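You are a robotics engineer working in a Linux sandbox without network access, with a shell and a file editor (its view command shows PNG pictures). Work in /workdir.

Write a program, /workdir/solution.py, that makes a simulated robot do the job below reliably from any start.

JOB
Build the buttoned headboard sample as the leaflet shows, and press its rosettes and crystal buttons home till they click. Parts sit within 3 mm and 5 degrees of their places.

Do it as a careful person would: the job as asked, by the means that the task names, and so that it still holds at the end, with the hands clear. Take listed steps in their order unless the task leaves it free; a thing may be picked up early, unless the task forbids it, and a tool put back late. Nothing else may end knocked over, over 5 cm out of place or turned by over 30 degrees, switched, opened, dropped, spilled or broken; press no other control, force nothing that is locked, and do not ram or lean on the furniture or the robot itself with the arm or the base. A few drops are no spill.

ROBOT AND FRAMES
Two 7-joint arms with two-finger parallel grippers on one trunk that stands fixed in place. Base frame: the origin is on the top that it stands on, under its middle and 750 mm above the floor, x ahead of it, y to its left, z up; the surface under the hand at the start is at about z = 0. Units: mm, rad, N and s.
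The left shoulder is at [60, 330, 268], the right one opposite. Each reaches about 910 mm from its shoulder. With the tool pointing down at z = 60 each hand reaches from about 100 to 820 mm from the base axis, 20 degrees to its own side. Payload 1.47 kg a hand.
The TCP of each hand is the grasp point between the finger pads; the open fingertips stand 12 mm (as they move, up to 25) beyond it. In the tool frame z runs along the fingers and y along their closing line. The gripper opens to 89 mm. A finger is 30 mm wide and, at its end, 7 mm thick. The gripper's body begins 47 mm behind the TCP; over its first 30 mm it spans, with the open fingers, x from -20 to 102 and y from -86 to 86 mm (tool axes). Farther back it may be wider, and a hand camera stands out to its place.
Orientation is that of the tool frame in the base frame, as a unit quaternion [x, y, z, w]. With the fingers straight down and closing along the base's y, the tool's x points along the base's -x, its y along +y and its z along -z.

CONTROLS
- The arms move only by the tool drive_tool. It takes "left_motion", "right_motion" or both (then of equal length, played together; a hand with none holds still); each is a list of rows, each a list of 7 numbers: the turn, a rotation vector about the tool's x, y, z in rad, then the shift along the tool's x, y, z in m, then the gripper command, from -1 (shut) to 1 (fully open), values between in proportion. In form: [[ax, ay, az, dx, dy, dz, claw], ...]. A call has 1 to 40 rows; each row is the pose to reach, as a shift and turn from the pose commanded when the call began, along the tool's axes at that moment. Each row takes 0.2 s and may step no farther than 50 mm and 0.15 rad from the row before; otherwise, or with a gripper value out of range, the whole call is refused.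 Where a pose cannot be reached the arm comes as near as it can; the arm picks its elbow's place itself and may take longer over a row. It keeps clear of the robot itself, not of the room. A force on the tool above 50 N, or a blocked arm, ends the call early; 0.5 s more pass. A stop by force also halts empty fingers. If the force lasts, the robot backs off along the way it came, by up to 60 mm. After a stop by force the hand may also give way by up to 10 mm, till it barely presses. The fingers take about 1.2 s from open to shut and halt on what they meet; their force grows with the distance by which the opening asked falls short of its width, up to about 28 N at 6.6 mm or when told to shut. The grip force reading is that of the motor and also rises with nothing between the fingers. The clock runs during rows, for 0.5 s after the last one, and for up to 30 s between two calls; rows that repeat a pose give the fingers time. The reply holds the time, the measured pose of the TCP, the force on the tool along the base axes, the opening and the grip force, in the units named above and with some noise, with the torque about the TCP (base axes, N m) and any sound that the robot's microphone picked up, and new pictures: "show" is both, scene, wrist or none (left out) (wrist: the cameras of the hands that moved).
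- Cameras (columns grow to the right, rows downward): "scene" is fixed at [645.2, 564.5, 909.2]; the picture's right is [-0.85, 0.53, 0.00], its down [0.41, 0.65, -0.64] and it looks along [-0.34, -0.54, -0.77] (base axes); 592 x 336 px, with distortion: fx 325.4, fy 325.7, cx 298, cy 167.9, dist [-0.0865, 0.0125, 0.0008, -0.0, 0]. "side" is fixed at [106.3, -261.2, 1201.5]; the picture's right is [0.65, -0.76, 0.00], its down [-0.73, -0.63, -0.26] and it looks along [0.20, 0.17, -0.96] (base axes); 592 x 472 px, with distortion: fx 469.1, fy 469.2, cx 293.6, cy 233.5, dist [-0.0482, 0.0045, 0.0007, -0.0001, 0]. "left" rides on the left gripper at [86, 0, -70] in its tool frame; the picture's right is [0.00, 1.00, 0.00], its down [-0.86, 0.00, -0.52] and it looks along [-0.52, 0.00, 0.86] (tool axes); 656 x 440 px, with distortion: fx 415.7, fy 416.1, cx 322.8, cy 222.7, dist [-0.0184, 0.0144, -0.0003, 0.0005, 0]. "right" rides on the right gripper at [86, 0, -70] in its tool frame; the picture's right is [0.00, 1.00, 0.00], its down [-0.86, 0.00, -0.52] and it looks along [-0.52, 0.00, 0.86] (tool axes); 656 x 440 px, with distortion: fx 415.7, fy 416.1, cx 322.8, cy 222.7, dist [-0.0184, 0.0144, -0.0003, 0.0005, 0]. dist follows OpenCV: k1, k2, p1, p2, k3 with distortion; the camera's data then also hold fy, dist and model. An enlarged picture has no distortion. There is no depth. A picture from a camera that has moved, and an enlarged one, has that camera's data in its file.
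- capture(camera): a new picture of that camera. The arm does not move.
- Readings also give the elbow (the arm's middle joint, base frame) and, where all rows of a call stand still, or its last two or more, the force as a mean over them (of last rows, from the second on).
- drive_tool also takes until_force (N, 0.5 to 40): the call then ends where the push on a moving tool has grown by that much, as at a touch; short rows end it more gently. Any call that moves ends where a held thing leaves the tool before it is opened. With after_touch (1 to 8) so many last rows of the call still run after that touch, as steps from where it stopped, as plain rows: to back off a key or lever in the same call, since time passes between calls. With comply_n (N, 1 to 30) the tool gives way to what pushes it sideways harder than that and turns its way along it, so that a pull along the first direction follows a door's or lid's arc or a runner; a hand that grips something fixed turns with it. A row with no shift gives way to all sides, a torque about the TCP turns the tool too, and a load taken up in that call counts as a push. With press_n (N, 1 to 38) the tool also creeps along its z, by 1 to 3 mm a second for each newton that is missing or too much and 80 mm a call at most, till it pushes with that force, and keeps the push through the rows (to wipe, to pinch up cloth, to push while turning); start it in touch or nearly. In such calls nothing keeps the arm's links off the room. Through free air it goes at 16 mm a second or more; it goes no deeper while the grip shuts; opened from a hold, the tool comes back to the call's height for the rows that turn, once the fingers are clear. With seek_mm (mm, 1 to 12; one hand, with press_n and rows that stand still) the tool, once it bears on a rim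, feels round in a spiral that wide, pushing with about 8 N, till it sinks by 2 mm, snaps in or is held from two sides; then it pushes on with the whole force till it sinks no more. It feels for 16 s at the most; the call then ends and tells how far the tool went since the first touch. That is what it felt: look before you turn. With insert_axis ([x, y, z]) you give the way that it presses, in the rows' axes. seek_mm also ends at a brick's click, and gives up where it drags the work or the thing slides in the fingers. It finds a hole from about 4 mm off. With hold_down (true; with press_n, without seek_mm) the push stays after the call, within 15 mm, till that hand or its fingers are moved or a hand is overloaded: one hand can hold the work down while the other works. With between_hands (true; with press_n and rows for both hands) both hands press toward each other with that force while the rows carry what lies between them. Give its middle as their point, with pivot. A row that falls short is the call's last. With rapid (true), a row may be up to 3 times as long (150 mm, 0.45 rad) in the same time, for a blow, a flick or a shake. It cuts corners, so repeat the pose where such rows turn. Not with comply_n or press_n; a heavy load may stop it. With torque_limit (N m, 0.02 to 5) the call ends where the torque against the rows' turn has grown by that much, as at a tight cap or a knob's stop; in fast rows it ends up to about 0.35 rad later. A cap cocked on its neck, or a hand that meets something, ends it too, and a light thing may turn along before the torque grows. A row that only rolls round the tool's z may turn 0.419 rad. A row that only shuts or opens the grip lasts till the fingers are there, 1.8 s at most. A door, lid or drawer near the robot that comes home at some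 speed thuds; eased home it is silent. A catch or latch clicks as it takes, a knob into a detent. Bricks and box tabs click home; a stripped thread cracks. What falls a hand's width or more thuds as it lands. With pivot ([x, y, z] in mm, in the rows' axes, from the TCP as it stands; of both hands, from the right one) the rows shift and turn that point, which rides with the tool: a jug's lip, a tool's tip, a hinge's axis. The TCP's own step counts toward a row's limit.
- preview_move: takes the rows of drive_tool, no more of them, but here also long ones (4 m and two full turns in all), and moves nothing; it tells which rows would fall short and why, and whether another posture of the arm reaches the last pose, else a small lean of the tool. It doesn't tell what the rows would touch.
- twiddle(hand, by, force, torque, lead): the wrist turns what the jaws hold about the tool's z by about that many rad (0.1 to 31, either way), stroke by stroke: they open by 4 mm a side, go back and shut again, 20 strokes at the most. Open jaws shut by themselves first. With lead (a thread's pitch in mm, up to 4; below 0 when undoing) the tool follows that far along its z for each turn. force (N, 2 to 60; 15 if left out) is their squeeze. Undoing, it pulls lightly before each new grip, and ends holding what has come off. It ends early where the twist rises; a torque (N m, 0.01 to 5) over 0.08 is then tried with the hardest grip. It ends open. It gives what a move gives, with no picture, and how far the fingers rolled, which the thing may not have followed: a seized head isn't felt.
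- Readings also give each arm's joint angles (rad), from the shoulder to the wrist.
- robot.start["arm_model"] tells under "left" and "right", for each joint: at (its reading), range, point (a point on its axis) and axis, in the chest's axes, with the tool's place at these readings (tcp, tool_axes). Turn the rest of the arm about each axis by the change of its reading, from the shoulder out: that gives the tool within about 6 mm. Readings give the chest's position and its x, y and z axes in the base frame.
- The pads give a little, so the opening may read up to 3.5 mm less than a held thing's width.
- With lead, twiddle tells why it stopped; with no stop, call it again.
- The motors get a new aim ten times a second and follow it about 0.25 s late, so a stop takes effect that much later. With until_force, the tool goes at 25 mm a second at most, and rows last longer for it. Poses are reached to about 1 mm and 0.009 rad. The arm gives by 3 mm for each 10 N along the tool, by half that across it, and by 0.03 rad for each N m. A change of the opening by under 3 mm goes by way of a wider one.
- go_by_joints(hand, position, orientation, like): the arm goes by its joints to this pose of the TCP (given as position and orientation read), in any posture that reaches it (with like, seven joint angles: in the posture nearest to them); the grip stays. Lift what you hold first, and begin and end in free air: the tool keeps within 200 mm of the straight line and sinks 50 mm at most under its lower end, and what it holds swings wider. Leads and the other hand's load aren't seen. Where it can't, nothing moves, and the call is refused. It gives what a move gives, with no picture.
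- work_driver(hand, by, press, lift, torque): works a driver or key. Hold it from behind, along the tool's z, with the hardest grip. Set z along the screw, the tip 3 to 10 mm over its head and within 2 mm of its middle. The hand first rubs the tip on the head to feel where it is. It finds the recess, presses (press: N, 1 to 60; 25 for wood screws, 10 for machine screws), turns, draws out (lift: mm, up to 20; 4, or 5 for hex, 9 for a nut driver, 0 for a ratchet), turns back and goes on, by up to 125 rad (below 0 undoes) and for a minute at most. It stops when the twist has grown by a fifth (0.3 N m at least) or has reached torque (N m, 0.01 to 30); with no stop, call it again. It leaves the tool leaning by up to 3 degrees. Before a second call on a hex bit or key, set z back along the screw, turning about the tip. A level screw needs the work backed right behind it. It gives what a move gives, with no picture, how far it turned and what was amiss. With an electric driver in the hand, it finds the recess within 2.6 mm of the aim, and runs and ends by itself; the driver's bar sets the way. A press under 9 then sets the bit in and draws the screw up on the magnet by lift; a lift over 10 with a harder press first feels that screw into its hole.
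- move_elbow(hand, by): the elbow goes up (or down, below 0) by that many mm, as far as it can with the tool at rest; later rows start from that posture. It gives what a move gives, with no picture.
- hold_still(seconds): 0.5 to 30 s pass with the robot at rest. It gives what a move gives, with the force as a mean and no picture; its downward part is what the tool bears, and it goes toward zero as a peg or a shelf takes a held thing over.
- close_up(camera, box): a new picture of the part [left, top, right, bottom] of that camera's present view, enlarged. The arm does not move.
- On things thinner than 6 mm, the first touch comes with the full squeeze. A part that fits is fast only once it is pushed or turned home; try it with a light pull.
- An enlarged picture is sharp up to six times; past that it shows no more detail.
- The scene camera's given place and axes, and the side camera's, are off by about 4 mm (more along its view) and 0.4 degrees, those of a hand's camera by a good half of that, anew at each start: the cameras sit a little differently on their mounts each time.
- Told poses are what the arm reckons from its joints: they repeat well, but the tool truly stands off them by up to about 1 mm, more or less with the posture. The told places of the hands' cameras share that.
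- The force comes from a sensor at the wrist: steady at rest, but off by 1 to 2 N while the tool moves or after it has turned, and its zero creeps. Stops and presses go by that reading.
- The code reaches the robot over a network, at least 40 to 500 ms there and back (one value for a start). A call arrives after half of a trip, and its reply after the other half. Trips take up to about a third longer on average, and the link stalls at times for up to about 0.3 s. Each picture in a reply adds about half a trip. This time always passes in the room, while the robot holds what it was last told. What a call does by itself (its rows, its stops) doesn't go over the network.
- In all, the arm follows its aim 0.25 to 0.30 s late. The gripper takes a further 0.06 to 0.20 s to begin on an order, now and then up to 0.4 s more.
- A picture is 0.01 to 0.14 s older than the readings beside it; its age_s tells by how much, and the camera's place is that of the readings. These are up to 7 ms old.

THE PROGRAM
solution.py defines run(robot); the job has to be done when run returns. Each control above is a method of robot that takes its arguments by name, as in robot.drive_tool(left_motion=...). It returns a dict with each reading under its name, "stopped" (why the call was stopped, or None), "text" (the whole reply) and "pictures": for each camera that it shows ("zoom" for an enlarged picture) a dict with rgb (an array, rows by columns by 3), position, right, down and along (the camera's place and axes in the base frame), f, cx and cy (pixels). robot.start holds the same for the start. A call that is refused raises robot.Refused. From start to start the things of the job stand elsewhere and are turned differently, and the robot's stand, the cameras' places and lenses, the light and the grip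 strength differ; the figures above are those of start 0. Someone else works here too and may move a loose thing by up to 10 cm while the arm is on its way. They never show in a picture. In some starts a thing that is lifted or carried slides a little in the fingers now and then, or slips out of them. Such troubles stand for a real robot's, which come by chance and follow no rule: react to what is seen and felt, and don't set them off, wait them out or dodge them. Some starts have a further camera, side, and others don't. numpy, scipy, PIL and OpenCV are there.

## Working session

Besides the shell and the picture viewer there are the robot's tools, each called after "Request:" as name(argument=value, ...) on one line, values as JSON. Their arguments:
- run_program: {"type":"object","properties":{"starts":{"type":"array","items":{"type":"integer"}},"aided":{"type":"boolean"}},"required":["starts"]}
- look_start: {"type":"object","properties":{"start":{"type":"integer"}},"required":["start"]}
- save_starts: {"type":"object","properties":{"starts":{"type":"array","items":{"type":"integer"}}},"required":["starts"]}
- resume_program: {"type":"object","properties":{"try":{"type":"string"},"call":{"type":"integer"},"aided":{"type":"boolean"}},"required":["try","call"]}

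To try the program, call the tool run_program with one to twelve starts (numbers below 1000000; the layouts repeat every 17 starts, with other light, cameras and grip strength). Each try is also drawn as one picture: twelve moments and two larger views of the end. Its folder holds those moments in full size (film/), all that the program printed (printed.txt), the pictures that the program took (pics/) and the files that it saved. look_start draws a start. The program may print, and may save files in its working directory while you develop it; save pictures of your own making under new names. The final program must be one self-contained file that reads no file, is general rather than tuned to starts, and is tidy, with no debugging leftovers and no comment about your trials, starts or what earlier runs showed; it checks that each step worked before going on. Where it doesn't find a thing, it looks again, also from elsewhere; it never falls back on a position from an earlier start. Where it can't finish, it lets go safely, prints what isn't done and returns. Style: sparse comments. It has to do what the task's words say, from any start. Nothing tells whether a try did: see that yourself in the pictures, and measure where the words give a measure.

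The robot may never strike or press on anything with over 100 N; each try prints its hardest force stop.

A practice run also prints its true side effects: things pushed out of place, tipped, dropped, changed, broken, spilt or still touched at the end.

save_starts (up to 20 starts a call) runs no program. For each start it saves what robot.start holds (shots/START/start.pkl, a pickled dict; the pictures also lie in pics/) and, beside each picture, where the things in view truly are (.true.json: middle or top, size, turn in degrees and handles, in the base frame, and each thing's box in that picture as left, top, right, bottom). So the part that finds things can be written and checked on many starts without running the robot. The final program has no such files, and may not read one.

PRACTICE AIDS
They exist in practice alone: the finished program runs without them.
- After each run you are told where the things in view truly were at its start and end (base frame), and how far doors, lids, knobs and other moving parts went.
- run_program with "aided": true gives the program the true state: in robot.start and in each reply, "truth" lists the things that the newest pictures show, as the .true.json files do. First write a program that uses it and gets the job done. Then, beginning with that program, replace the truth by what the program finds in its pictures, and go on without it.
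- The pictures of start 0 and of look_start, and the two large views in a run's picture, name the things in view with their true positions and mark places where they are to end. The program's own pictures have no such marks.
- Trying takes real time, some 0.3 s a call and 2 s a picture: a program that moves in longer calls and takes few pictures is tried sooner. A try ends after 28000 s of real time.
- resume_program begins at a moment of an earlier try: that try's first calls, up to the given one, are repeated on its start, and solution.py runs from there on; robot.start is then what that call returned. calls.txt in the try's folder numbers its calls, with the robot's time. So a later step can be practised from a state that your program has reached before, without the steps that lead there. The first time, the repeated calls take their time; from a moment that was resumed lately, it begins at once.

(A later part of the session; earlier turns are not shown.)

Request:
run_program(starts=[0,1,2,3,4,5,6,7,8], aided=true)

```text
start 0: the program ran to its end; ended at 78 s after 41 calls; force stops 0; side effects: none; picture: runs/009_start0/film.png
truly, at the start (base frame, mm): plywood backboard middle [479.0, -83.0, 24.0], turned -89.0 degrees; short stile middle [442.0, -285.0, 9.0], turned -3.0 degrees; long rail middle [436.0, -424.0, 9.0], turned -1.0 degrees; short stile middle [427.0, -358.0, 9.0], turned 9.0 degrees; long rail middle [434.0, -528.0, 9.0], turned -171.0 degrees; pink velvet pad middle [347.0, 173.0, 13.0], turned -5.0 degrees; teal velvet pad middle [258.0, 198.0, 13.0], turned -2.0 degrees; teal velvet pad middle [444.0, 176.0, 13.0], turned -4.0 degrees; pink velvet pad middle [552.0, 171.0, 13.0], turned 2.0 degrees; corner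 rosette middle [367.0, 300.0, 9.0], turned -26.0 degrees; corner rosette middle [633.0, 211.0, 9.0], turned -122.0 degrees; corner rosette middle [450.0, 320.0, 9.0], turned 154.0 degrees; corner rosette middle [222.0, 374.0, 9.0], turned -35.0 degrees; crystal stud button middle [265.0, 74.0, 25.0], turned 54.0 degrees; crystal stud button middle [161.0, -13.0, 25.0], turned 102.0 degrees; crystal stud button middle [184.0, -280.0, 25.0], turned -139.0 degrees
truly, at the end (base frame, mm): plywood backboard middle [479.0, -83.0, 24.0], turned -89.0 degrees; short stile middle [442.0, -285.0, 9.0], turned -3.0 degrees; long rail middle [436.0, -424.0, 9.0], turned -1.0 degrees; short stile middle [427.0, -358.0, 9.0], turned 9.0 degrees; long rail middle [434.0, -528.0, 9.0], turned -171.0 degrees; pink velvet pad middle [347.0, 173.0, 13.0], turned -5.0 degrees; teal velvet pad middle [258.0, 198.0, 13.0], turned -2.0 degrees; teal velvet pad middle [444.0, 176.0, 13.0], turned -4.0 degrees; pink velvet pad middle [552.0, 171.0, 13.0], turned 2.0 degrees; corner rosette middle [367.0, 300.0, 9.0], turned -26.0 degrees; corner rosette middle [633.0, 211.0, 9.0], turned -122.0 degrees; corner rosette middle [450.0, 320.0, 9.0], turned 154.0 degrees; corner rosette middle [222.0, 374.0, 9.0], turned -35.0 degrees; crystal stud button middle [265.0, 74.0, 25.0], turned 54.0 degrees; crystal stud button middle [161.0, -13.0, 25.0], turned 102.0 degrees; crystal stud button middle [184.0, -280.0, 25.0], turned -139.0 degrees

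start 1: the program ran to its end; ended at 88 s after 41 calls; force stops 0; side effects: none; picture: runs/009_start1/film.png
truly, at the start (base frame, mm): plywood backboard middle [465.0, -7.0, 24.0], turned -84.0 degrees; short stile middle [445.0, -195.0, 9.0], turned 0.0 degrees; long rail middle [510.0, -337.0, 9.0], turned 9.0 degrees; short stile middle [393.0, -246.0, 9.0], turned -1.0 degrees; long rail middle [334.0, -417.0, 9.0], turned -1.0 degrees; pink velvet pad middle [350.0, 256.0, 13.0], turned -1.0 degrees; teal velvet pad middle [264.0, 335.0, 13.0], turned 4.0 degrees; teal velvet pad middle [291.0, 509.0, 13.0], turned 62.0 degrees; pink velvet pad middle [562.0, 298.0, 13.0], turned -172.0 degrees; corner rosette middle [420.0, 387.0, 9.0], turned -39.0 degrees; corner rosette middle [85.0, 229.0, 9.0], turned 130.0 degrees; corner rosette middle [473.0, 280.0, 9.0], turned -25.0 degrees; corner rosette middle [612.0, 467.0, 9.0], turned 131.0 degrees; crystal stud button middle [185.0, 133.0, 25.0], turned -115.0 degrees; crystal stud button middle [264.0, 81.0, 25.0], turned -49.0 degrees; crystal stud button middle [145.0, 194.0, 25.0], turned 70.0 degrees
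truly, at the end (base frame, mm): plywood backboard middle [465.0, -7.0, 24.0], turned -84.0 degrees; short stile middle [445.0, -195.0, 9.0], turned 0.0 degrees; long rail middle [510.0, -337.0, 9.0], turned 9.0 degrees; short stile middle [393.0, -246.0, 9.0], turned -1.0 degrees; long rail middle [334.0, -417.0, 9.0], turned -1.0 degrees; pink velvet pad middle [350.0, 256.0, 13.0], turned -1.0 degrees; teal velvet pad middle [264.0, 335.0, 13.0], turned 4.0 degrees; teal velvet pad middle [291.0, 509.0, 13.0], turned 62.0 degrees; pink velvet pad middle [562.0, 298.0, 13.0], turned -172.0 degrees; corner rosette middle [420.0, 387.0, 9.0], turned -39.0 degrees; corner rosette middle [85.0, 229.0, 9.0], turned 130.0 degrees; corner rosette middle [473.0, 280.0, 9.0], turned -25.0 degrees; corner rosette middle [612.0, 467.0, 9.0], turned 131.0 degrees; crystal stud button middle [185.0, 133.0, 25.0], turned -115.0 degrees; crystal stud button middle [264.0, 81.0, 25.0], turned -49.0 degrees; crystal stud button middle [145.0, 194.0, 25.0], turned 70.0 degrees

start 2: the program ran to its end; ended at 78 s after 41 calls; force stops 1, the hardest at 50 N; side effects: none; picture: runs/009_start2/film.png
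truly, at the start (base frame, mm): plywood backboard middle [373.0, 238.0, 24.0], turned -91.0 degrees; short stile middle [345.0, 55.0, 9.0], turned 0.0 degrees; long rail middle [320.0, -71.0, 9.0], turned 0.0 degrees; short stile middle [404.0, -245.0, 9.0], turned -160.0 degrees; long rail middle [295.0, -123.0, 9.0], turned -1.0 degrees; pink velvet pad middle [288.0, 519.0, 13.0], turned -77.0 degrees; teal velvet pad middle [49.0, 457.0, 13.0], turned -72.0 degrees; teal velvet pad middle [461.0, 745.0, 13.0], turned -77.0 degrees; pink velvet pad middle [439.0, 504.0, 13.0], turned -180.0 degrees; corner rosette middle [277.0, 660.0, 9.0], turned -124.0 degrees; corner rosette middle [601.0, 599.0, 9.0], turned -14.0 degrees; corner rosette middle [249.0, 775.0, 9.0], turned 23.0 degrees; corner rosette middle [533.0, 552.0, 9.0], turned -117.0 degrees; crystal stud button middle [49.0, 551.0, 25.0], turned 25.0 degrees; crystal stud button middle [200.0, 430.0, 25.0], turned -52.0 degrees; crystal stud button middle [205.0, 231.0, 23.0], turned -19.0 degrees
truly, at the end (base frame, mm): plywood backboard middle [373.0, 238.0, 24.0], turned -91.0 degrees; short stile middle [345.0, 55.0, 9.0], turned 0.0 degrees; long rail middle [320.0, -71.0, 9.0], turned 0.0 degrees; short stile middle [404.0, -245.0, 9.0], turned -160.0 degrees; long rail middle [295.0, -123.0, 9.0], turned -1.0 degrees; pink velvet pad middle [288.0, 519.0, 13.0], turned -77.0 degrees; teal velvet pad middle [49.0, 457.0, 13.0], turned -72.0 degrees; teal velvet pad middle [461.0, 745.0, 13.0], turned -77.0 degrees; pink velvet pad middle [439.0, 504.0, 13.0], turned -180.0 degrees; corner rosette middle [277.0, 660.0, 9.0], turned -124.0 degrees; corner rosette middle [601.0, 599.0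, 9.0], turned -14.0 degrees; corner rosette middle [249.0, 775.0, 9.0], turned 23.0 degrees; corner rosette middle [533.0, 552.0, 9.0], turned -117.0 degrees; crystal stud button middle [49.0, 551.0, 25.0], turned 25.0 degrees; crystal stud button middle [200.0, 430.0, 25.0], turned -52.0 degrees; crystal stud button middle [205.0, 231.0, 23.0], turned -19.0 degrees

start 3: the program ran to its end; ended at 76 s after 41 calls; force stops 0; side effects: none; picture: runs/009_start3/film.png
truly, at the start (base frame, mm): plywood backboard middle [390.0, 145.0, 24.0], turned -88.0 degrees; short stile middle [399.0, -83.0, 9.0], turned 0.0 degrees; long rail middle [348.0, -336.0, 9.0], turned 13.0 degrees; short stile middle [404.0, -136.0, 9.0], turned 180.0 degrees; long rail middle [341.0, -215.0, 9.0], turned -176.0 degrees; pink velvet pad middle [320.0, 400.0, 13.0], turned 1.0 degrees; teal velvet pad middle [46.0, 472.0, 13.0], turned -177.0 degrees; teal velvet pad middle [403.0, 422.0, 13.0], turned 5.0 degrees; pink velvet pad middle [571.0, 518.0, 13.0], turned 170.0 degrees; corner rosette middle [223.0, 364.0, 9.0], turned 43.0 degrees; corner rosette middle [482.0, 511.0, 9.0], turned 37.0 degrees; corner rosette middle [483.0, 370.0, 9.0], turned 127.0 degrees; corner rosette middle [244.0, 511.0, 9.0], turned -2.0 degrees; crystal stud button middle [160.0, 393.0, 25.0], turned -52.0 degrees; crystal stud button middle [148.0, 176.0, 25.0], turned 40.0 degrees; crystal stud button middle [230.0, 196.0, 31.0], turned 90.0 degrees
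truly, at the end (base frame, mm): plywood backboard middle [390.0, 145.0, 24.0], turned -88.0 degrees; short stile middle [399.0, -83.0, 9.0], turned 0.0 degrees; long rail middle [348.0, -336.0, 9.0], turned 13.0 degrees; short stile middle [404.0, -136.0, 9.0], turned 180.0 degrees; long rail middle [341.0, -215.0, 9.0], turned -176.0 degrees; pink velvet pad middle [320.0, 400.0, 13.0], turned 1.0 degrees; teal velvet pad middle [46.0, 472.0, 13.0], turned -177.0 degrees; teal velvet pad middle [403.0, 422.0, 13.0], turned 5.0 degrees; pink velvet pad middle [571.0, 518.0, 13.0], turned 170.0 degrees; corner rosette middle [223.0, 364.0, 9.0], turned 43.0 degrees; corner rosette middle [482.0, 511.0, 9.0], turned 37.0 degrees; corner rosette middle [483.0, 370.0, 9.0], turned 127.0 degrees; corner rosette middle [244.0, 511.0, 9.0], turned -2.0 degrees; crystal stud button middle [160.0, 393.0, 25.0], turned -52.0 degrees; crystal stud button middle [148.0, 176.0, 25.0], turned 40.0 degrees; crystal stud button middle [230.0, 196.0, 31.0], turned 90.0 degrees

start 4: the program ran to its end; ended at 76 s after 41 calls; force stops 0; side effects: none; picture: runs/009_start4/film.png
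truly, at the start (base frame, mm): plywood backboard middle [454.0, 7.0, 24.0], turned -95.0 degrees; short stile middle [441.0, -196.0, 9.0], turned -6.0 degrees; long rail middle [431.0, -330.0, 9.0], turned -178.0 degrees; short stile middle [466.0, -263.0, 9.0], turned -2.0 degrees; long rail middle [452.0, -389.0, 9.0], turned 2.0 degrees; pink velvet pad middle [364.0, 305.0, 13.0], turned -6.0 degrees; teal velvet pad middle [187.0, 209.0, 13.0], turned -12.0 degrees; teal velvet pad middle [509.0, 263.0, 13.0], turned 175.0 degrees; pink velvet pad middle [656.0, 305.0, 13.0], turned 174.0 degrees; corner rosette middle [446.0, 456.0, 9.0], turned -20.0 degrees; corner rosette middle [555.0, 424.0, 9.0], turned -35.0 degrees; corner rosette middle [278.0, 272.0, 9.0], turned 20.0 degrees; corner rosette middle [317.0, 529.0, 9.0], turned -75.0 degrees; crystal stud button middle [288.0, 141.0, 31.0], turned 89.0 degrees; crystal stud button middle [172.0, -91.0, 25.0], turned -177.0 degrees; crystal stud button middle [215.0, -140.0, 25.0], turned 4.0 degrees
truly, at the end (base frame, mm): plywood backboard middle [454.0, 7.0, 24.0], turned -95.0 degrees; short stile middle [441.0, -196.0, 9.0], turned -6.0 degrees; long rail middle [431.0, -330.0, 9.0], turned -178.0 degrees; short stile middle [466.0, -263.0, 9.0], turned -2.0 degrees; long rail middle [452.0, -389.0, 9.0], turned 2.0 degrees; pink velvet pad middle [364.0, 305.0, 13.0], turned -6.0 degrees; teal velvet pad middle [187.0, 209.0, 13.0], turned -12.0 degrees; teal velvet pad middle [509.0, 263.0, 13.0], turned 175.0 degrees; pink velvet pad middle [656.0, 305.0, 13.0], turned 174.0 degrees; corner rosette middle [446.0, 456.0, 9.0], turned -20.0 degrees; corner rosette middle [555.0, 424.0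, 9.0], turned -35.0 degrees; corner rosette middle [278.0, 272.0, 9.0], turned 20.0 degrees; corner rosette middle [317.0, 529.0, 9.0], turned -75.0 degrees; crystal stud button middle [288.0, 141.0, 31.0], turned 89.0 degrees; crystal stud button middle [172.0, -91.0, 25.0], turned -177.0 degrees; crystal stud button middle [215.0, -140.0, 25.0], turned 4.0 degrees

start 5: the program ran to its end; ended at 79 s after 41 calls; force stops 0; side effects: none; picture: runs/009_start5/film.png
truly, at the start (base frame, mm): plywood backboard middle [454.0, 3.0, 24.0], turned -92.0 degrees; short stile middle [445.0, -195.0, 9.0], turned 0.0 degrees; long rail middle [260.0, -481.0, 9.0], turned -9.0 degrees; short stile middle [553.0, -311.0, 9.0], turned -169.0 degrees; long rail middle [386.0, -393.0, 9.0], turned 1.0 degrees; pink velvet pad middle [367.0, 275.0, 13.0], turned 0.0 degrees; teal velvet pad middle [458.0, 511.0, 13.0], turned 126.0 degrees; teal velvet pad middle [446.0, 316.0, 13.0], turned -179.0 degrees; pink velvet pad middle [660.0, 307.0, 13.0], turned -87.0 degrees; corner rosette middle [111.0, 187.0, 9.0], turned 154.0 degrees; corner rosette middle [549.0, 400.0, 9.0], turned -61.0 degrees; corner rosette middle [196.0, 369.0, 9.0], turned 163.0 degrees; corner rosette middle [221.0, 301.0, 9.0], turned -92.0 degrees; crystal stud button middle [217.0, -87.0, 25.0], turned 150.0 degrees; crystal stud button middle [326.0, -295.0, 25.0], turned 92.0 degrees; crystal stud button middle [189.0, -21.0, 25.0], turned -35.0 degrees
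truly, at the end (base frame, mm): plywood backboard middle [454.0, 3.0, 24.0], turned -92.0 degrees; short stile middle [445.0, -195.0, 9.0], turned 0.0 degrees; long rail middle [260.0, -481.0, 9.0], turned -9.0 degrees; short stile middle [553.0, -311.0, 9.0], turned -169.0 degrees; long rail middle [386.0, -393.0, 9.0], turned 1.0 degrees; pink velvet pad middle [367.0, 275.0, 13.0], turned 0.0 degrees; teal velvet pad middle [458.0, 511.0, 13.0], turned 126.0 degrees; teal velvet pad middle [446.0, 316.0, 13.0], turned -179.0 degrees; pink velvet pad middle [660.0, 307.0, 13.0], turned -87.0 degrees; corner rosette middle [111.0, 187.0, 9.0], turned 154.0 degrees; corner rosette middle [549.0, 400.0, 9.0], turned -61.0 degrees; corner rosette middle [196.0, 369.0, 9.0], turned 163.0 degrees; corner rosette middle [221.0, 301.0, 9.0], turned -92.0 degrees; crystal stud button middle [217.0, -87.0, 25.0], turned 150.0 degrees; crystal stud button middle [326.0, -295.0, 25.0], turned 92.0 degrees; crystal stud button middle [189.0, -21.0, 25.0], turned -35.0 degrees

start 6: the program ran to its end; ended at 87 s after 41 calls; force stops 0; side effects: none; picture: runs/009_start6/film.png
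truly, at the start (base frame, mm): plywood backboard middle [468.0, 5.0, 24.0], turned -95.0 degrees; short stile middle [445.0, -193.0, 9.0], turned -6.0 degrees; long rail middle [310.0, -324.0, 9.0], turned 175.0 degrees; short stile middle [445.0, -258.0, 9.0], turned 0.0 degrees; long rail middle [470.0, -418.0, 9.0], turned -14.0 degrees; pink velvet pad middle [373.0, 259.0, 13.0], turned 4.0 degrees; teal velvet pad middle [283.0, 283.0, 13.0], turned -4.0 degrees; teal velvet pad middle [472.0, 290.0, 13.0], turned 1.0 degrees; pink velvet pad middle [409.0, 451.0, 13.0], turned -104.0 degrees; corner rosette middle [598.0, 236.0, 9.0], turned 152.0 degrees; corner rosette middle [238.0, 449.0, 9.0], turned -121.0 degrees; corner rosette middle [549.0, 399.0, 9.0], turned 55.0 degrees; corner rosette middle [605.0, 384.0, 9.0], turned -5.0 degrees; crystal stud button middle [143.0, 189.0, 25.0], turned -10.0 degrees; crystal stud button middle [197.0, 201.0, 25.0], turned -24.0 degrees; crystal stud button middle [282.0, 137.0, 31.0], turned 86.0 degrees
truly, at the end (base frame, mm): plywood backboard middle [468.0, 5.0, 24.0], turned -95.0 degrees; short stile middle [445.0, -193.0, 9.0], turned -6.0 degrees; long rail middle [310.0, -324.0, 9.0], turned 175.0 degrees; short stile middle [445.0, -258.0, 9.0], turned 0.0 degrees; long rail middle [470.0, -418.0, 9.0], turned -14.0 degrees; pink velvet pad middle [373.0, 259.0, 13.0], turned 4.0 degrees; teal velvet pad middle [283.0, 283.0, 13.0], turned -4.0 degrees; teal velvet pad middle [472.0, 290.0, 13.0], turned 1.0 degrees; pink velvet pad middle [409.0, 451.0, 13.0], turned -104.0 degrees; corner rosette middle [598.0, 236.0, 9.0], turned 152.0 degrees; corner rosette middle [238.0, 449.0, 9.0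], turned -121.0 degrees; corner rosette middle [549.0, 399.0, 9.0], turned 55.0 degrees; corner rosette middle [605.0, 384.0, 9.0], turned -5.0 degrees; crystal stud button middle [143.0, 189.0, 25.0], turned -10.0 degrees; crystal stud button middle [197.0, 201.0, 25.0], turned -24.0 degrees; crystal stud button middle [282.0, 137.0, 31.0], turned 86.0 degrees

start 7: the program ran to its end; ended at 87 s after 41 calls; force stops 1, the hardest at 50 N; side effects: none; picture: runs/009_start7/film.png
truly, at the start (base frame, mm): plywood backboard middle [450.0, 282.0, 24.0], turned -90.0 degrees; short stile middle [456.0, 81.0, 9.0], turned 9.0 degrees; long rail middle [408.0, -83.0, 9.0], turned -1.0 degrees; short stile middle [480.0, 5.0, 9.0], turned -1.0 degrees; long rail middle [420.0, -134.0, 9.0], turned 0.0 degrees; pink velvet pad middle [420.0, 548.0, 13.0], turned -8.0 degrees; teal velvet pad middle [283.0, 520.0, 13.0], turned 2.0 degrees; teal velvet pad middle [242.0, 722.0, 13.0], turned 102.0 degrees; pink velvet pad middle [646.0, 624.0, 13.0], turned -46.0 degrees; corner rosette middle [178.0, 411.0, 9.0], turned -39.0 degrees; corner rosette middle [479.0, 807.0, 9.0], turned 57.0 degrees; corner rosette middle [419.0, 679.0, 9.0], turned 134.0 degrees; corner rosette middle [504.0, 720.0, 9.0], turned 173.0 degrees; crystal stud button middle [254.0, 400.0, 25.0], turned -79.0 degrees; crystal stud button middle [164.0, 224.0, 25.0], turned 72.0 degrees; crystal stud button middle [189.0, 155.0, 25.0], turned 145.0 degrees
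truly, at the end (base frame, mm): plywood backboard middle [450.0, 282.0, 24.0], turned -90.0 degrees; short stile middle [456.0, 81.0, 9.0], turned 9.0 degrees; long rail middle [408.0, -83.0, 9.0], turned -1.0 degrees; short stile middle [480.0, 5.0, 9.0], turned -1.0 degrees; long rail middle [420.0, -134.0, 9.0], turned 0.0 degrees; pink velvet pad middle [420.0, 548.0, 13.0], turned -8.0 degrees; teal velvet pad middle [283.0, 520.0, 13.0], turned 2.0 degrees; teal velvet pad middle [242.0, 722.0, 13.0], turned 102.0 degrees; pink velvet pad middle [646.0, 624.0, 13.0], turned -46.0 degrees; corner rosette middle [178.0, 411.0, 9.0], turned -39.0 degrees; corner rosette middle [479.0, 807.0, 9.0], turned 57.0 degrees; corner rosette middle [419.0, 679.0, 9.0], turned 134.0 degrees; corner rosette middle [504.0, 720.0, 9.0], turned 173.0 degrees; crystal stud button middle [254.0, 400.0, 25.0], turned -79.0 degrees; crystal stud button middle [164.0, 224.0, 25.0], turned 72.0 degrees; crystal stud button middle [189.0, 155.0, 25.0], turned 145.0 degrees

start 8: the program ran to its end; ended at 87 s after 41 calls; force stops 0; side effects: none; picture: runs/009_start8/film.png
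truly, at the start (base frame, mm): plywood backboard middle [442.0, -106.0, 24.0], turned -91.0 degrees; short stile middle [471.0, -297.0, 9.0], turned -5.0 degrees; long rail middle [612.0, -432.0, 9.0], turned -9.0 degrees; short stile middle [445.0, -358.0, 9.0], turned 0.0 degrees; long rail middle [407.0, -567.0, 9.0], turned 171.0 degrees; pink velvet pad middle [354.0, 145.0, 13.0], turned -2.0 degrees; teal velvet pad middle [280.0, 175.0, 13.0], turned 0.0 degrees; teal velvet pad middle [475.0, 177.0, 13.0], turned 3.0 degrees; pink velvet pad middle [731.0, 286.0, 13.0], turned 158.0 degrees; corner rosette middle [91.0, 161.0, 9.0], turned 94.0 degrees; corner rosette middle [370.0, 374.0, 9.0], turned -106.0 degrees; corner rosette middle [182.0, 194.0, 9.0], turned 110.0 degrees; corner rosette middle [197.0, 369.0, 9.0], turned 58.0 degrees; crystal stud button middle [163.0, -33.0, 25.0], turned -145.0 degrees; crystal stud button middle [577.0, 127.0, 25.0], turned -129.0 degrees; crystal stud button middle [172.0, -109.0, 25.0], turned 52.0 degrees
truly, at the end (base frame, mm): plywood backboard middle [442.0, -106.0, 24.0], turned -91.0 degrees; short stile middle [471.0, -297.0, 9.0], turned -5.0 degrees; long rail middle [612.0, -432.0, 9.0], turned -9.0 degrees; short stile middle [445.0, -358.0, 9.0], turned 0.0 degrees; long rail middle [407.0, -567.0, 9.0], turned 171.0 degrees; pink velvet pad middle [354.0, 145.0, 13.0], turned -2.0 degrees; teal velvet pad middle [280.0, 175.0, 13.0], turned 0.0 degrees; teal velvet pad middle [475.0, 177.0, 13.0], turned 3.0 degrees; pink velvet pad middle [731.0, 286.0, 13.0], turned 158.0 degrees; corner rosette middle [91.0, 161.0, 9.0], turned 94.0 degrees; corner rosette middle [370.0, 374.0, 9.0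], turned -106.0 degrees; corner rosette middle [182.0, 194.0, 9.0], turned 110.0 degrees; corner rosette middle [197.0, 369.0, 9.0], turned 58.0 degrees; crystal stud button middle [163.0, -33.0, 25.0], turned -145.0 degrees; crystal stud button middle [577.0, 127.0, 25.0], turned -129.0 degrees; crystal stud button middle [172.0, -109.0, 25.0], turned 52.0 degrees
```

```bash
cd /workdir; for f in dev/src/*.py; do echo "=== $f"; cat $f; done
```

```text
=== dev/src/a_geometry.py
"""Builds the buttoned headboard sample: stiles, rails, rosettes, pads and crystal buttons, in the leaflet's order."""
from dataclasses import dataclass
from functools import cached_property, lru_cache
from itertools import product

import cv2
import numpy as np
from scipy.ndimage import gaussian_filter1d, maximum_filter1d
from scipy.optimize import least_squares
from scipy.spatial.transform import Rotation

PI = np.pi


# ---------------------------------------------------------------- poses

def rz(a):
    c, s, o = np.cos(a), np.sin(a), np.zeros(np.shape(a))
    return np.stack([c, -s, o, s, c, o, o, o, o + 1], -1).reshape(np.shape(a) + (3, 3))


def ry(a):
    c, s, o = np.cos(a), np.sin(a), np.zeros(np.shape(a))
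    return np.stack([c, o, s, o, o + 1, o, -s, o, c], -1).reshape(np.shape(a) + (3, 3))


def wrap(a):
    return (a + PI) % (2 * PI) - PI


def pose(p=(0, 0, 0), R=np.eye(3)):
    T = np.eye(4)
    T[:3, :3], T[:3, 3] = R, p
    return T


def flat(x, y, z=0.0, yaw=0.0):
    return pose((x, y, z), rz(yaw))


def twist(d):
    return pose(d[:3], Rotation.from_rotvec(d[3:]).as_matrix())


def square_up(axes):
    u, _, vt = np.linalg.svd(np.array(axes, float).T)
    return u @ vt


def inv(T):
    return pose(-T[:3, :3].T @ T[:3, 3], T[:3, :3].T)


def apply(T, P):
    return np.asarray(P, float) @ T[:3, :3].T + T[:3, 3]


def raised(T, by):
    return pose((0, 0, by)) @ T


def yaw_of(T):
    return np.arctan2(T[1, 0], T[0, 0])


def turn_between(A, B):
    return Rotation.from_matrix(A[:3, :3].T @ B[:3, :3]).as_rotvec()


def apart(A, B):
    return np.linalg.norm(A[:2, 3] - B[:2, 3])


def downward(yaw, tilt=0.0):
    """Tool axes with the fingers down; a positive tilt lowers the camera."""
    return rz(yaw) @ ry(-tilt) @ np.diag([-1.0, 1.0, -1.0])


def box(xs, ys, zs):
    return np.array(list(product(xs, ys, zs)), float)


def slab(length, width, *zs):
    return box((-length / 2, length / 2), (-width / 2, width / 2), zs)


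def ring(r, z, x=0.0, y=0.0, n=24):
    a = np.arange(n) * 2 * PI / n
    return np.stack([x + r * np.cos(a), y + r * np.sin(a), np.full(n, float(z))], 1)


def turned(*profile, x=0.0, y=0.0):
    return np.vstack([ring(r, z, x, y) for r, z in profile])


=== dev/src/b_parts.py
# ---------------------------------------------------------------- the parts

@dataclass
class Shape:
    """A thing in its own axes (origin under its middle, x along it): convex solids, and rims (x, y, z, radius)."""
    solids: tuple = ()
    rims: tuple = ()

    @cached_property
    def points(self):
        return np.vstack(self.solids)

    @cached_property
    def size(self):
        return np.ptp(self.points, axis=0)


BOARD_TOP, FRAME_TOP, DOWEL_TOP, PAD_TOP, PAD_DIMPLE = 18.0, 36.0, 47.0, 43.0, 18.3
DOWELS = list(product((-99.0, 99.0), (-129.0, 129.0)))
SOCKETS = list(product((38.0, -38.0), (-84.75, -28.25, 28.25, 84.75)))
PAD = Shape((np.vstack([slab(164, 56, 0, 14), slab(163, 52, 18.5), slab(157, 44, 22.5), slab(146, 32, 25)]),),
            ((-38, 0, PAD_DIMPLE, 4.65), (38, 0, PAD_DIMPLE, 4.65)))
SHAPES = {
    'board': Shape((slab(230, 290, 3, BOARD_TOP),), tuple((x, y, BOARD_TOP, 3.5) for x, y in SOCKETS)),
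    'holder': Shape((slab(350, 36, 2, 26),), tuple((44 * i - 154, 0, 26, 4.2) for i in range(8))),
    'stile': Shape((slab(230, 32, 0, 9), slab(166, 32, 9, 18)), ((-99, 0, 9, 5), (99, 0, 9, 5))),
    'rail': Shape((slab(290, 32, 9, 18), slab(226, 32, 0, 9)), ((-129, 0, 18, 5), (129, 0, 18, 5))),
    'pink pad': PAD,
    'teal pad': PAD,
    'rosette': Shape((turned((14, 0), (14, 14), (13.2, 18)),), ((0, 0, 18, 13.2), (0, 0, 18, 10.7))),
    'button': Shape((turned((7.5, 31), (15, 37), (15, 43.5), (10, 47.5), (4, 49)), turned((3, 0), (3, 31))),
                    ((0, 0, 43.5, 15), (0, 0, 43.5, 13.8))),
}
ROUND = ('rosette', 'button')


@dataclass(eq=False)
class Part:
    kind: str
    T: np.ndarray
    score: float = 0.0

    @property
    def shape(self):
        return SHAPES[self.kind]

    @property
    def middle(self):
        return apply(self.T, (0, 0, 40 if self.kind == 'button' else self.shape.size[2] / 2))


=== dev/src/c_hand_shape.py
# ---------------------------------------------------------------- the hand's shape

MOUNT = pose((85.7, 0, -70.26), square_up([(0, 1, 0), (-0.856, 0, -0.517), (-0.517, 0, 0.856)]))
FULL_OPENING = 89.0


def fingertip(opening):
    """How far the fingertips stand beyond the TCP; they swing on links 55 mm long."""
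    return np.sqrt(55.0 ** 2 - (opening / 2 - 9.0) ** 2) - 30.0


def finger_blocks(opening):
    tip = fingertip(opening)
    return [((-half, half), (side * opening / 2, side * (opening / 2 + thick)), (tip - top, tip - low))
            for side in (-1, 1) for half, thick, low, top in ((16, 7.5, 0, 45), (9, 14.5, 9, 45), (17, 40, 46, 70))]


def lattice(block, step):
    return box(*[np.linspace(a, b, int(np.ceil(abs(b - a) / step)) + 1) for a, b in block])


@lru_cache(None)
def hand_points(opening):
    tip = fingertip(opening)
    blocks = finger_blocks(opening)
    tips = [lattice((x, y, (z[1] - 24, z[1])), 8) for x, y, z in blocks if z[1] > tip - 20]
    body = [((-20, 20), (-64, 64), (-77, -47)), ((-38, 38), (-64, 64), (-150, -77)), ((62, 103), (-23, 23), (-100, -59))]
    wrist = turned((45, -130), (58, -170), (58, -230), (58, -290))[::2]
    return np.vstack(tips + [lattice(b, 22) for b in blocks + body] + [wrist])


=== dev/src/d_view.py
# ---------------------------------------------------------------- pictures

class View:
    """A picture with its camera's place; `opening` is that of the fingers that show in it."""

    def __init__(self, picture, offset=np.eye(4), opening=None):
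        self.rgb, self.opening = picture['rgb'], opening
        self.told = pose(picture['position'], square_up([picture[k] for k in ('right', 'down', 'along')]))
        self.T = self.told @ offset
        self.tool = self.told @ inv(MOUNT)
        self.f = np.array([picture['f'], picture.get('fy', picture['f'])])
        self.centre = np.array([picture['cx'], picture['cy']])
        self.lens = picture.get('dist', np.zeros(5))

    def plane(self, X):
        d = (np.asarray(X, float) - self.T[:3, 3]) @ self.T[:3, :3]
        return d[..., :2] / np.maximum(d[..., 2:], 5.0)

    def pix(self, X):
        n = self.plane(X)
        x, y = n[..., 0], n[..., 1]
        k1, k2, p1, p2, k3 = self.lens
        r = np.minimum(x * x + y * y, 1.5)
        gain = 1 + r * (k1 + r * (k2 + r * k3))
        x1, y1 = np.clip(x, -1.2, 1.2), np.clip(y, -1.2, 1.2)
        bent = np.stack([x * gain + 2 * p1 * x1 * y1 + p2 * (r + 2 * x1 * x1),
                         y * gain + p1 * (r + 2 * y1 * y1) + 2 * p2 * x1 * y1], -1)
        return bent * self.f + self.centre

    def hull(self, X):
        return cv2.convexHull(np.clip(self.pix(X), -20000, 20000).astype(np.float32))[:, 0]

    def blank(self, X):
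        cv2.fillConvexPoly(self.clear, np.round(self.hull(X)).astype(np.int32), 0)

    @cached_property
    def clear(self):
        """Where the picture shows the room and not the fingers."""
        mask = np.ones(self.rgb.shape[:2], np.float32)
        for block in finger_blocks(self.opening) if self.opening is not None else ():
            cv2.fillConvexPoly(mask, np.round(self.hull(apply(self.tool, box(*block)))).astype(np.int32), 0)
        return cv2.erode(mask, np.ones((7, 7)), borderValue=0)

    @cached_property
    def tones(self):
        """Per pixel: log brightness, log red over green, log green over blue."""
        r, g, b = np.log(cv2.GaussianBlur(self.rgb.astype(np.float32), (0, 0), 0.7) + 8).transpose(2, 0, 1)
        return np.dstack([(r + g + b) / 3, r - g, g - b])

    @cached_property
    def slopes(self):
        weighted = self.tones * np.float32([1, 2, 2])
        return [cv2.Sobel(weighted, cv2.CV_32F, dx, 1 - dx) / 8 for dx in (1, 0)]


def sample(image, uv):
    uv = np.asarray(uv, np.float32)
    return cv2.remap(image, uv if uv.ndim == 3 else uv[:, None], None, cv2.INTER_LINEAR)


=== dev/src/g_arm.py
# ---------------------------------------------------------------- arms

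UPPER_ARM, FOREARM, WRIST = np.array([52.5, 0, 293.0]), np.array([-77.5, 0, 342.5]), np.array([-76.0, 0, 246.8])
FLANGE = np.diag([-1.0, -1.0, 1.0])


class Arm:
    """Kinematics of one arm, and the choice among the postures that reach a pose."""

    def __init__(self, model, chest):
        self.shoulder = np.array(model['point'][0]) + np.round(chest)
        self.low, self.high = np.array(model['range']).T
        up = np.sign(model['axis'][0][2])
        self.sign = np.array([up, 1, up, 1, up, 1, up])

    def joints_at(self, q):
        """Elbow, wrist and the tool's axes and place for joint angles q."""
        q = (q * self.sign).T
        upper = rz(q[0]) @ ry(q[1]) @ rz(q[2])
        fore = upper @ ry(q[3])
        hand = fore @ rz(q[4]) @ ry(q[5])
        elbow = self.shoulder + upper @ UPPER_ARM
        wrist = elbow + fore @ FOREARM
        return elbow, wrist, hand @ rz(q[6]) @ FLANGE, wrist + hand @ WRIST

    def postures(self, T):
        q7 = np.radians(np.arange(-171, 172, 3.0))
        hand = T[:3, :3] @ FLANGE @ rz(-q7)
        wrist = T[:3, 3] - self.shoulder - hand @ WRIST
        a, b = np.linalg.norm(UPPER_ARM), np.linalg.norm(FOREARM)
        bend = ((wrist ** 2).sum(1) - a * a - b * b) / (2 * a * b)
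        q4 = np.arccos(np.clip(bend, -1, 1)) + np.arctan2(*UPPER_ARM[::2]) - np.arctan2(*FOREARM[::2])
        in_fore = ry(-q4) @ UPPER_ARM + FOREARM
        in_hand = np.einsum('nji,nj->ni', hand, wrist)
        ok = np.tile((np.abs(bend) < 0.985) & (np.abs(in_hand[:, 1]) < np.abs(in_fore[:, 0])), 2)
        if not ok.any():
            return np.zeros((0, 7))
        q5 = np.arcsin(np.clip(-in_hand[:, 1] / in_fore[:, 0], -1, 1))
        q5 = np.r_[q5, wrap(PI - q5)][ok]
        q4, q7, hand, in_fore, in_hand = (np.concatenate([v, v])[ok] for v in (q4, q7, hand, in_fore, in_hand))
        q6 = wrap(np.arctan2(np.cos(q5) * in_fore[:, 0], in_fore[:, 2]) - np.arctan2(in_hand[:, 0], in_hand[:, 2]))
        upper = hand @ ry(-q6) @ rz(-q5) @ ry(-q4)
        k = np.where(upper[:, 2, 0] < 0, 1.0, -1.0)
        q1, q3 = np.arctan2(k * upper[:, 1, 2], k * upper[:, 0, 2]), np.arctan2(k * upper[:, 2, 1], -k * upper[:, 2, 0])
        q = np.stack([q1, k * np.arccos(np.clip(upper[:, 2, 2], -1, 1)), q3, q4, q5, q6, q7], 1) * self.sign
        return q[((q > self.low + 0.05) & (q < self.high - 0.05)).all(1)]

    def strain(self, q):
        elbow, wrist, _, _ = self.joints_at(q)
        e, w = (elbow - self.shoulder).T, (wrist - self.shoulder).T
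        sideways = (e[0] * w[1] - e[1] * w[0]) / np.maximum(np.hypot(w[0], w[1]), 1)
        near_end = np.maximum(0, 0.35 - np.minimum(q - self.low, self.high - q))
        return ((sideways / 130) ** 2 + 15 * (near_end ** 2).sum(1) + 0.15 * q[:, 2] ** 2 + 0.8 * (np.abs(q[:, 4]) > 1.5)
                + 20 * np.maximum(0, 0.95 - q[:, 3]) ** 2 + 20 * np.maximum(0, 0.3 - np.abs(q[:, 5])) ** 2
                + np.maximum(0, 100 - e[2]) / 20 + 3 * np.maximum(0, -0.8 - q[:, 1]))

    def best_posture(self, T, above=0.0):
        """The easiest posture `above` mm over T from which the tool goes straight down to T, with its strain."""
        if np.linalg.norm(T[:3, 3] - self.shoulder) > 900:
            return None, np.inf
        top = self.postures(raised(T, above))
        bottom = self.postures(T) if above and len(top) else top
        if not len(top) or not len(bottom):
            return None, np.inf
        steps = np.linalg.norm(top[:, None] - bottom[None], axis=2)
        strain = self.strain(top)
        if above:
            strain = (strain + self.strain(bottom)[steps.argmin(1)]) / 2 + 8 * np.maximum(0, steps.min(1) - 0.8)
        return top[strain.argmin()], strain.min()
```

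```bash
cd /workdir; cat dev/collect.py; cat runs/009_start2/printed.txt; cat runs/009_start2/calls.txt | head -60
```

```text
import pickle
def run(robot):
    s=robot.start; arms={h:Arm(s['arm_model'][h],s['chest position']) for h in ('left','right')}
    tr={}
    for t in s['truth']: tr.setdefault(t['name'],[]).append(t)
    pickle.dump(tr,open('truth.pkl','wb'))
    def go(h,T,q):
        try: robot.go_by_joints(hand=h,position=T[:3,3].tolist(),orientation=Rotation.from_matrix(T[:3,:3]).as_quat().tolist(),like=q.tolist()); return True
        except robot.Refused as e: print('refused',h,T[:3,3].round(),q.round(2),e); return False
    def polar(h,az,r,psi,z):
        k=1 if h=='left' else -1; a=np.radians(az)*k
        return pose([60+r*np.cos(a),330*k+r*np.sin(a),z],downward(a+k*np.radians(psi)))
    def park(h):
        T=polar(h,60,400,120,330); go(h,T,arms[h].best_posture(T)[0])
    robot.drive_tool(left_motion=[[0,0,0,0,0,0,-0.95]],right_motion=[[0,0,0,0,0,0,-0.95]])
    G=box(np.arange(-30,800,20.),np.arange(-700,880,20.),[25])
    d=np.min([np.linalg.norm(G[:,:2]-a.shoulder[:2],axis=1) for a in arms.values()],0)
    G=G[(d<770)&(d>80)&~((G[:,0]<90)&(np.abs(G[:,1])<60))]
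    C=[]
    for h,az,r,psi in product(arms,range(-75,106,15),(300,380,460),range(30,360,30)):
        T=polar(h,az,r,psi,300)
        if T[0,3]>520 or (h=='right' and az>60): continue
        q,c=arms[h].best_posture(T)
        if c>1: continue
        cam=T@MOUNT; d=apply(inv(cam),G); n=d[:,:2]/np.maximum(d[:,2:],1)
        ok=(np.abs(n[:,0])<.72)&(np.abs(n[:,1])<.47)&~((np.abs(n[:,0])<.2)&(n[:,1]>.06))&(np.linalg.norm(d,axis=1)<620)
        e=G[:,:2]-cam[:2,3]
        for o,rad in (([60,330],70),([60,-330],70),([0,0],50)):
            t=np.clip(((o-cam[:2,3])*e).sum(1)/(e*e).sum(1),0,1); ok&=np.linalg.norm(cam[:2,3]+t[:,None]*e-o,axis=1)>rad
        C.append((h,T,q,ok))
    A=np.array([c[3] for c in C]); val=np.array([0,1,1.25,1.3]+[1.3]*30); sel=[]
    for it in range(13*4):
        if len(sel)==13: sel.pop(0)
        cnt=A[sel].sum(0); sel.append(int((A@(val[cnt+1]-val[cnt])).argmax()))
    B=np.array(tr['plywood backboard'][0]['centre'])
    for h,other in (('left','right'),('right','left')):
        park(other)
        for i in sorted(sel):
            if C[i][0]==h and go(h,C[i][1],C[i][2]): robot.capture(camera=h)
        opts=[]
        for yaw in np.arange(12)*PI/6:
            for back in (30,80,130):
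                T=pose([B[0]-back*np.cos(yaw),B[1]-back*np.sin(yaw),190],downward(yaw))
                q,c=arms[h].best_posture(T)
                if c<1 and T[0,3]<B[0]+40: opts.append((yaw,T,q)); break
        ch=[opts[0]]
        for k in range(2): ch.append(max(opts,key=lambda o:min(abs(wrap(o[0]-c[0])) for c in ch)))
        for yaw,T,q in ch:
            if go(h,T,q): robot.capture(camera=h)
1 2.1 s drive_tool
2 7.2 s go_by_joints
3 11.0 s go_by_joints
4 11.2 s capture
5 13.2 s go_by_joints
6 13.3 s capture
7 15.0 s go_by_joints
8 15.2 s capture
9 20.3 s go_by_joints
10 20.5 s capture
11 22.8 s go_by_joints
12 23.0 s capture
13 28.7 s go_by_joints
14 28.9 s capture
15 31.6 s go_by_joints
16 31.8 s capture
17 33.3 s go_by_joints
18 33.5 s capture
19 39.5 s go_by_joints
20 39.8 s capture
21 44.1 s go_by_joints
22 44.3 s capture
23 47.0 s go_by_joints
24 47.2 s capture
25 49.9 s go_by_joints
26 52.6 s go_by_joints
27 52.8 s capture
28 56.8 s go_by_joints
29 57.0 s capture
30 60.9 s go_by_joints
31 61.1 s capture
32 63.9 s go_by_joints
33 64.1 s capture
34 65.6 s go_by_joints
35 65.8 s capture
36 70.0 s go_by_joints
37 70.2 s capture
38 74.7 s go_by_joints
39 74.9 s capture
40 77.7 s go_by_joints
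41 77.9 s capture
```

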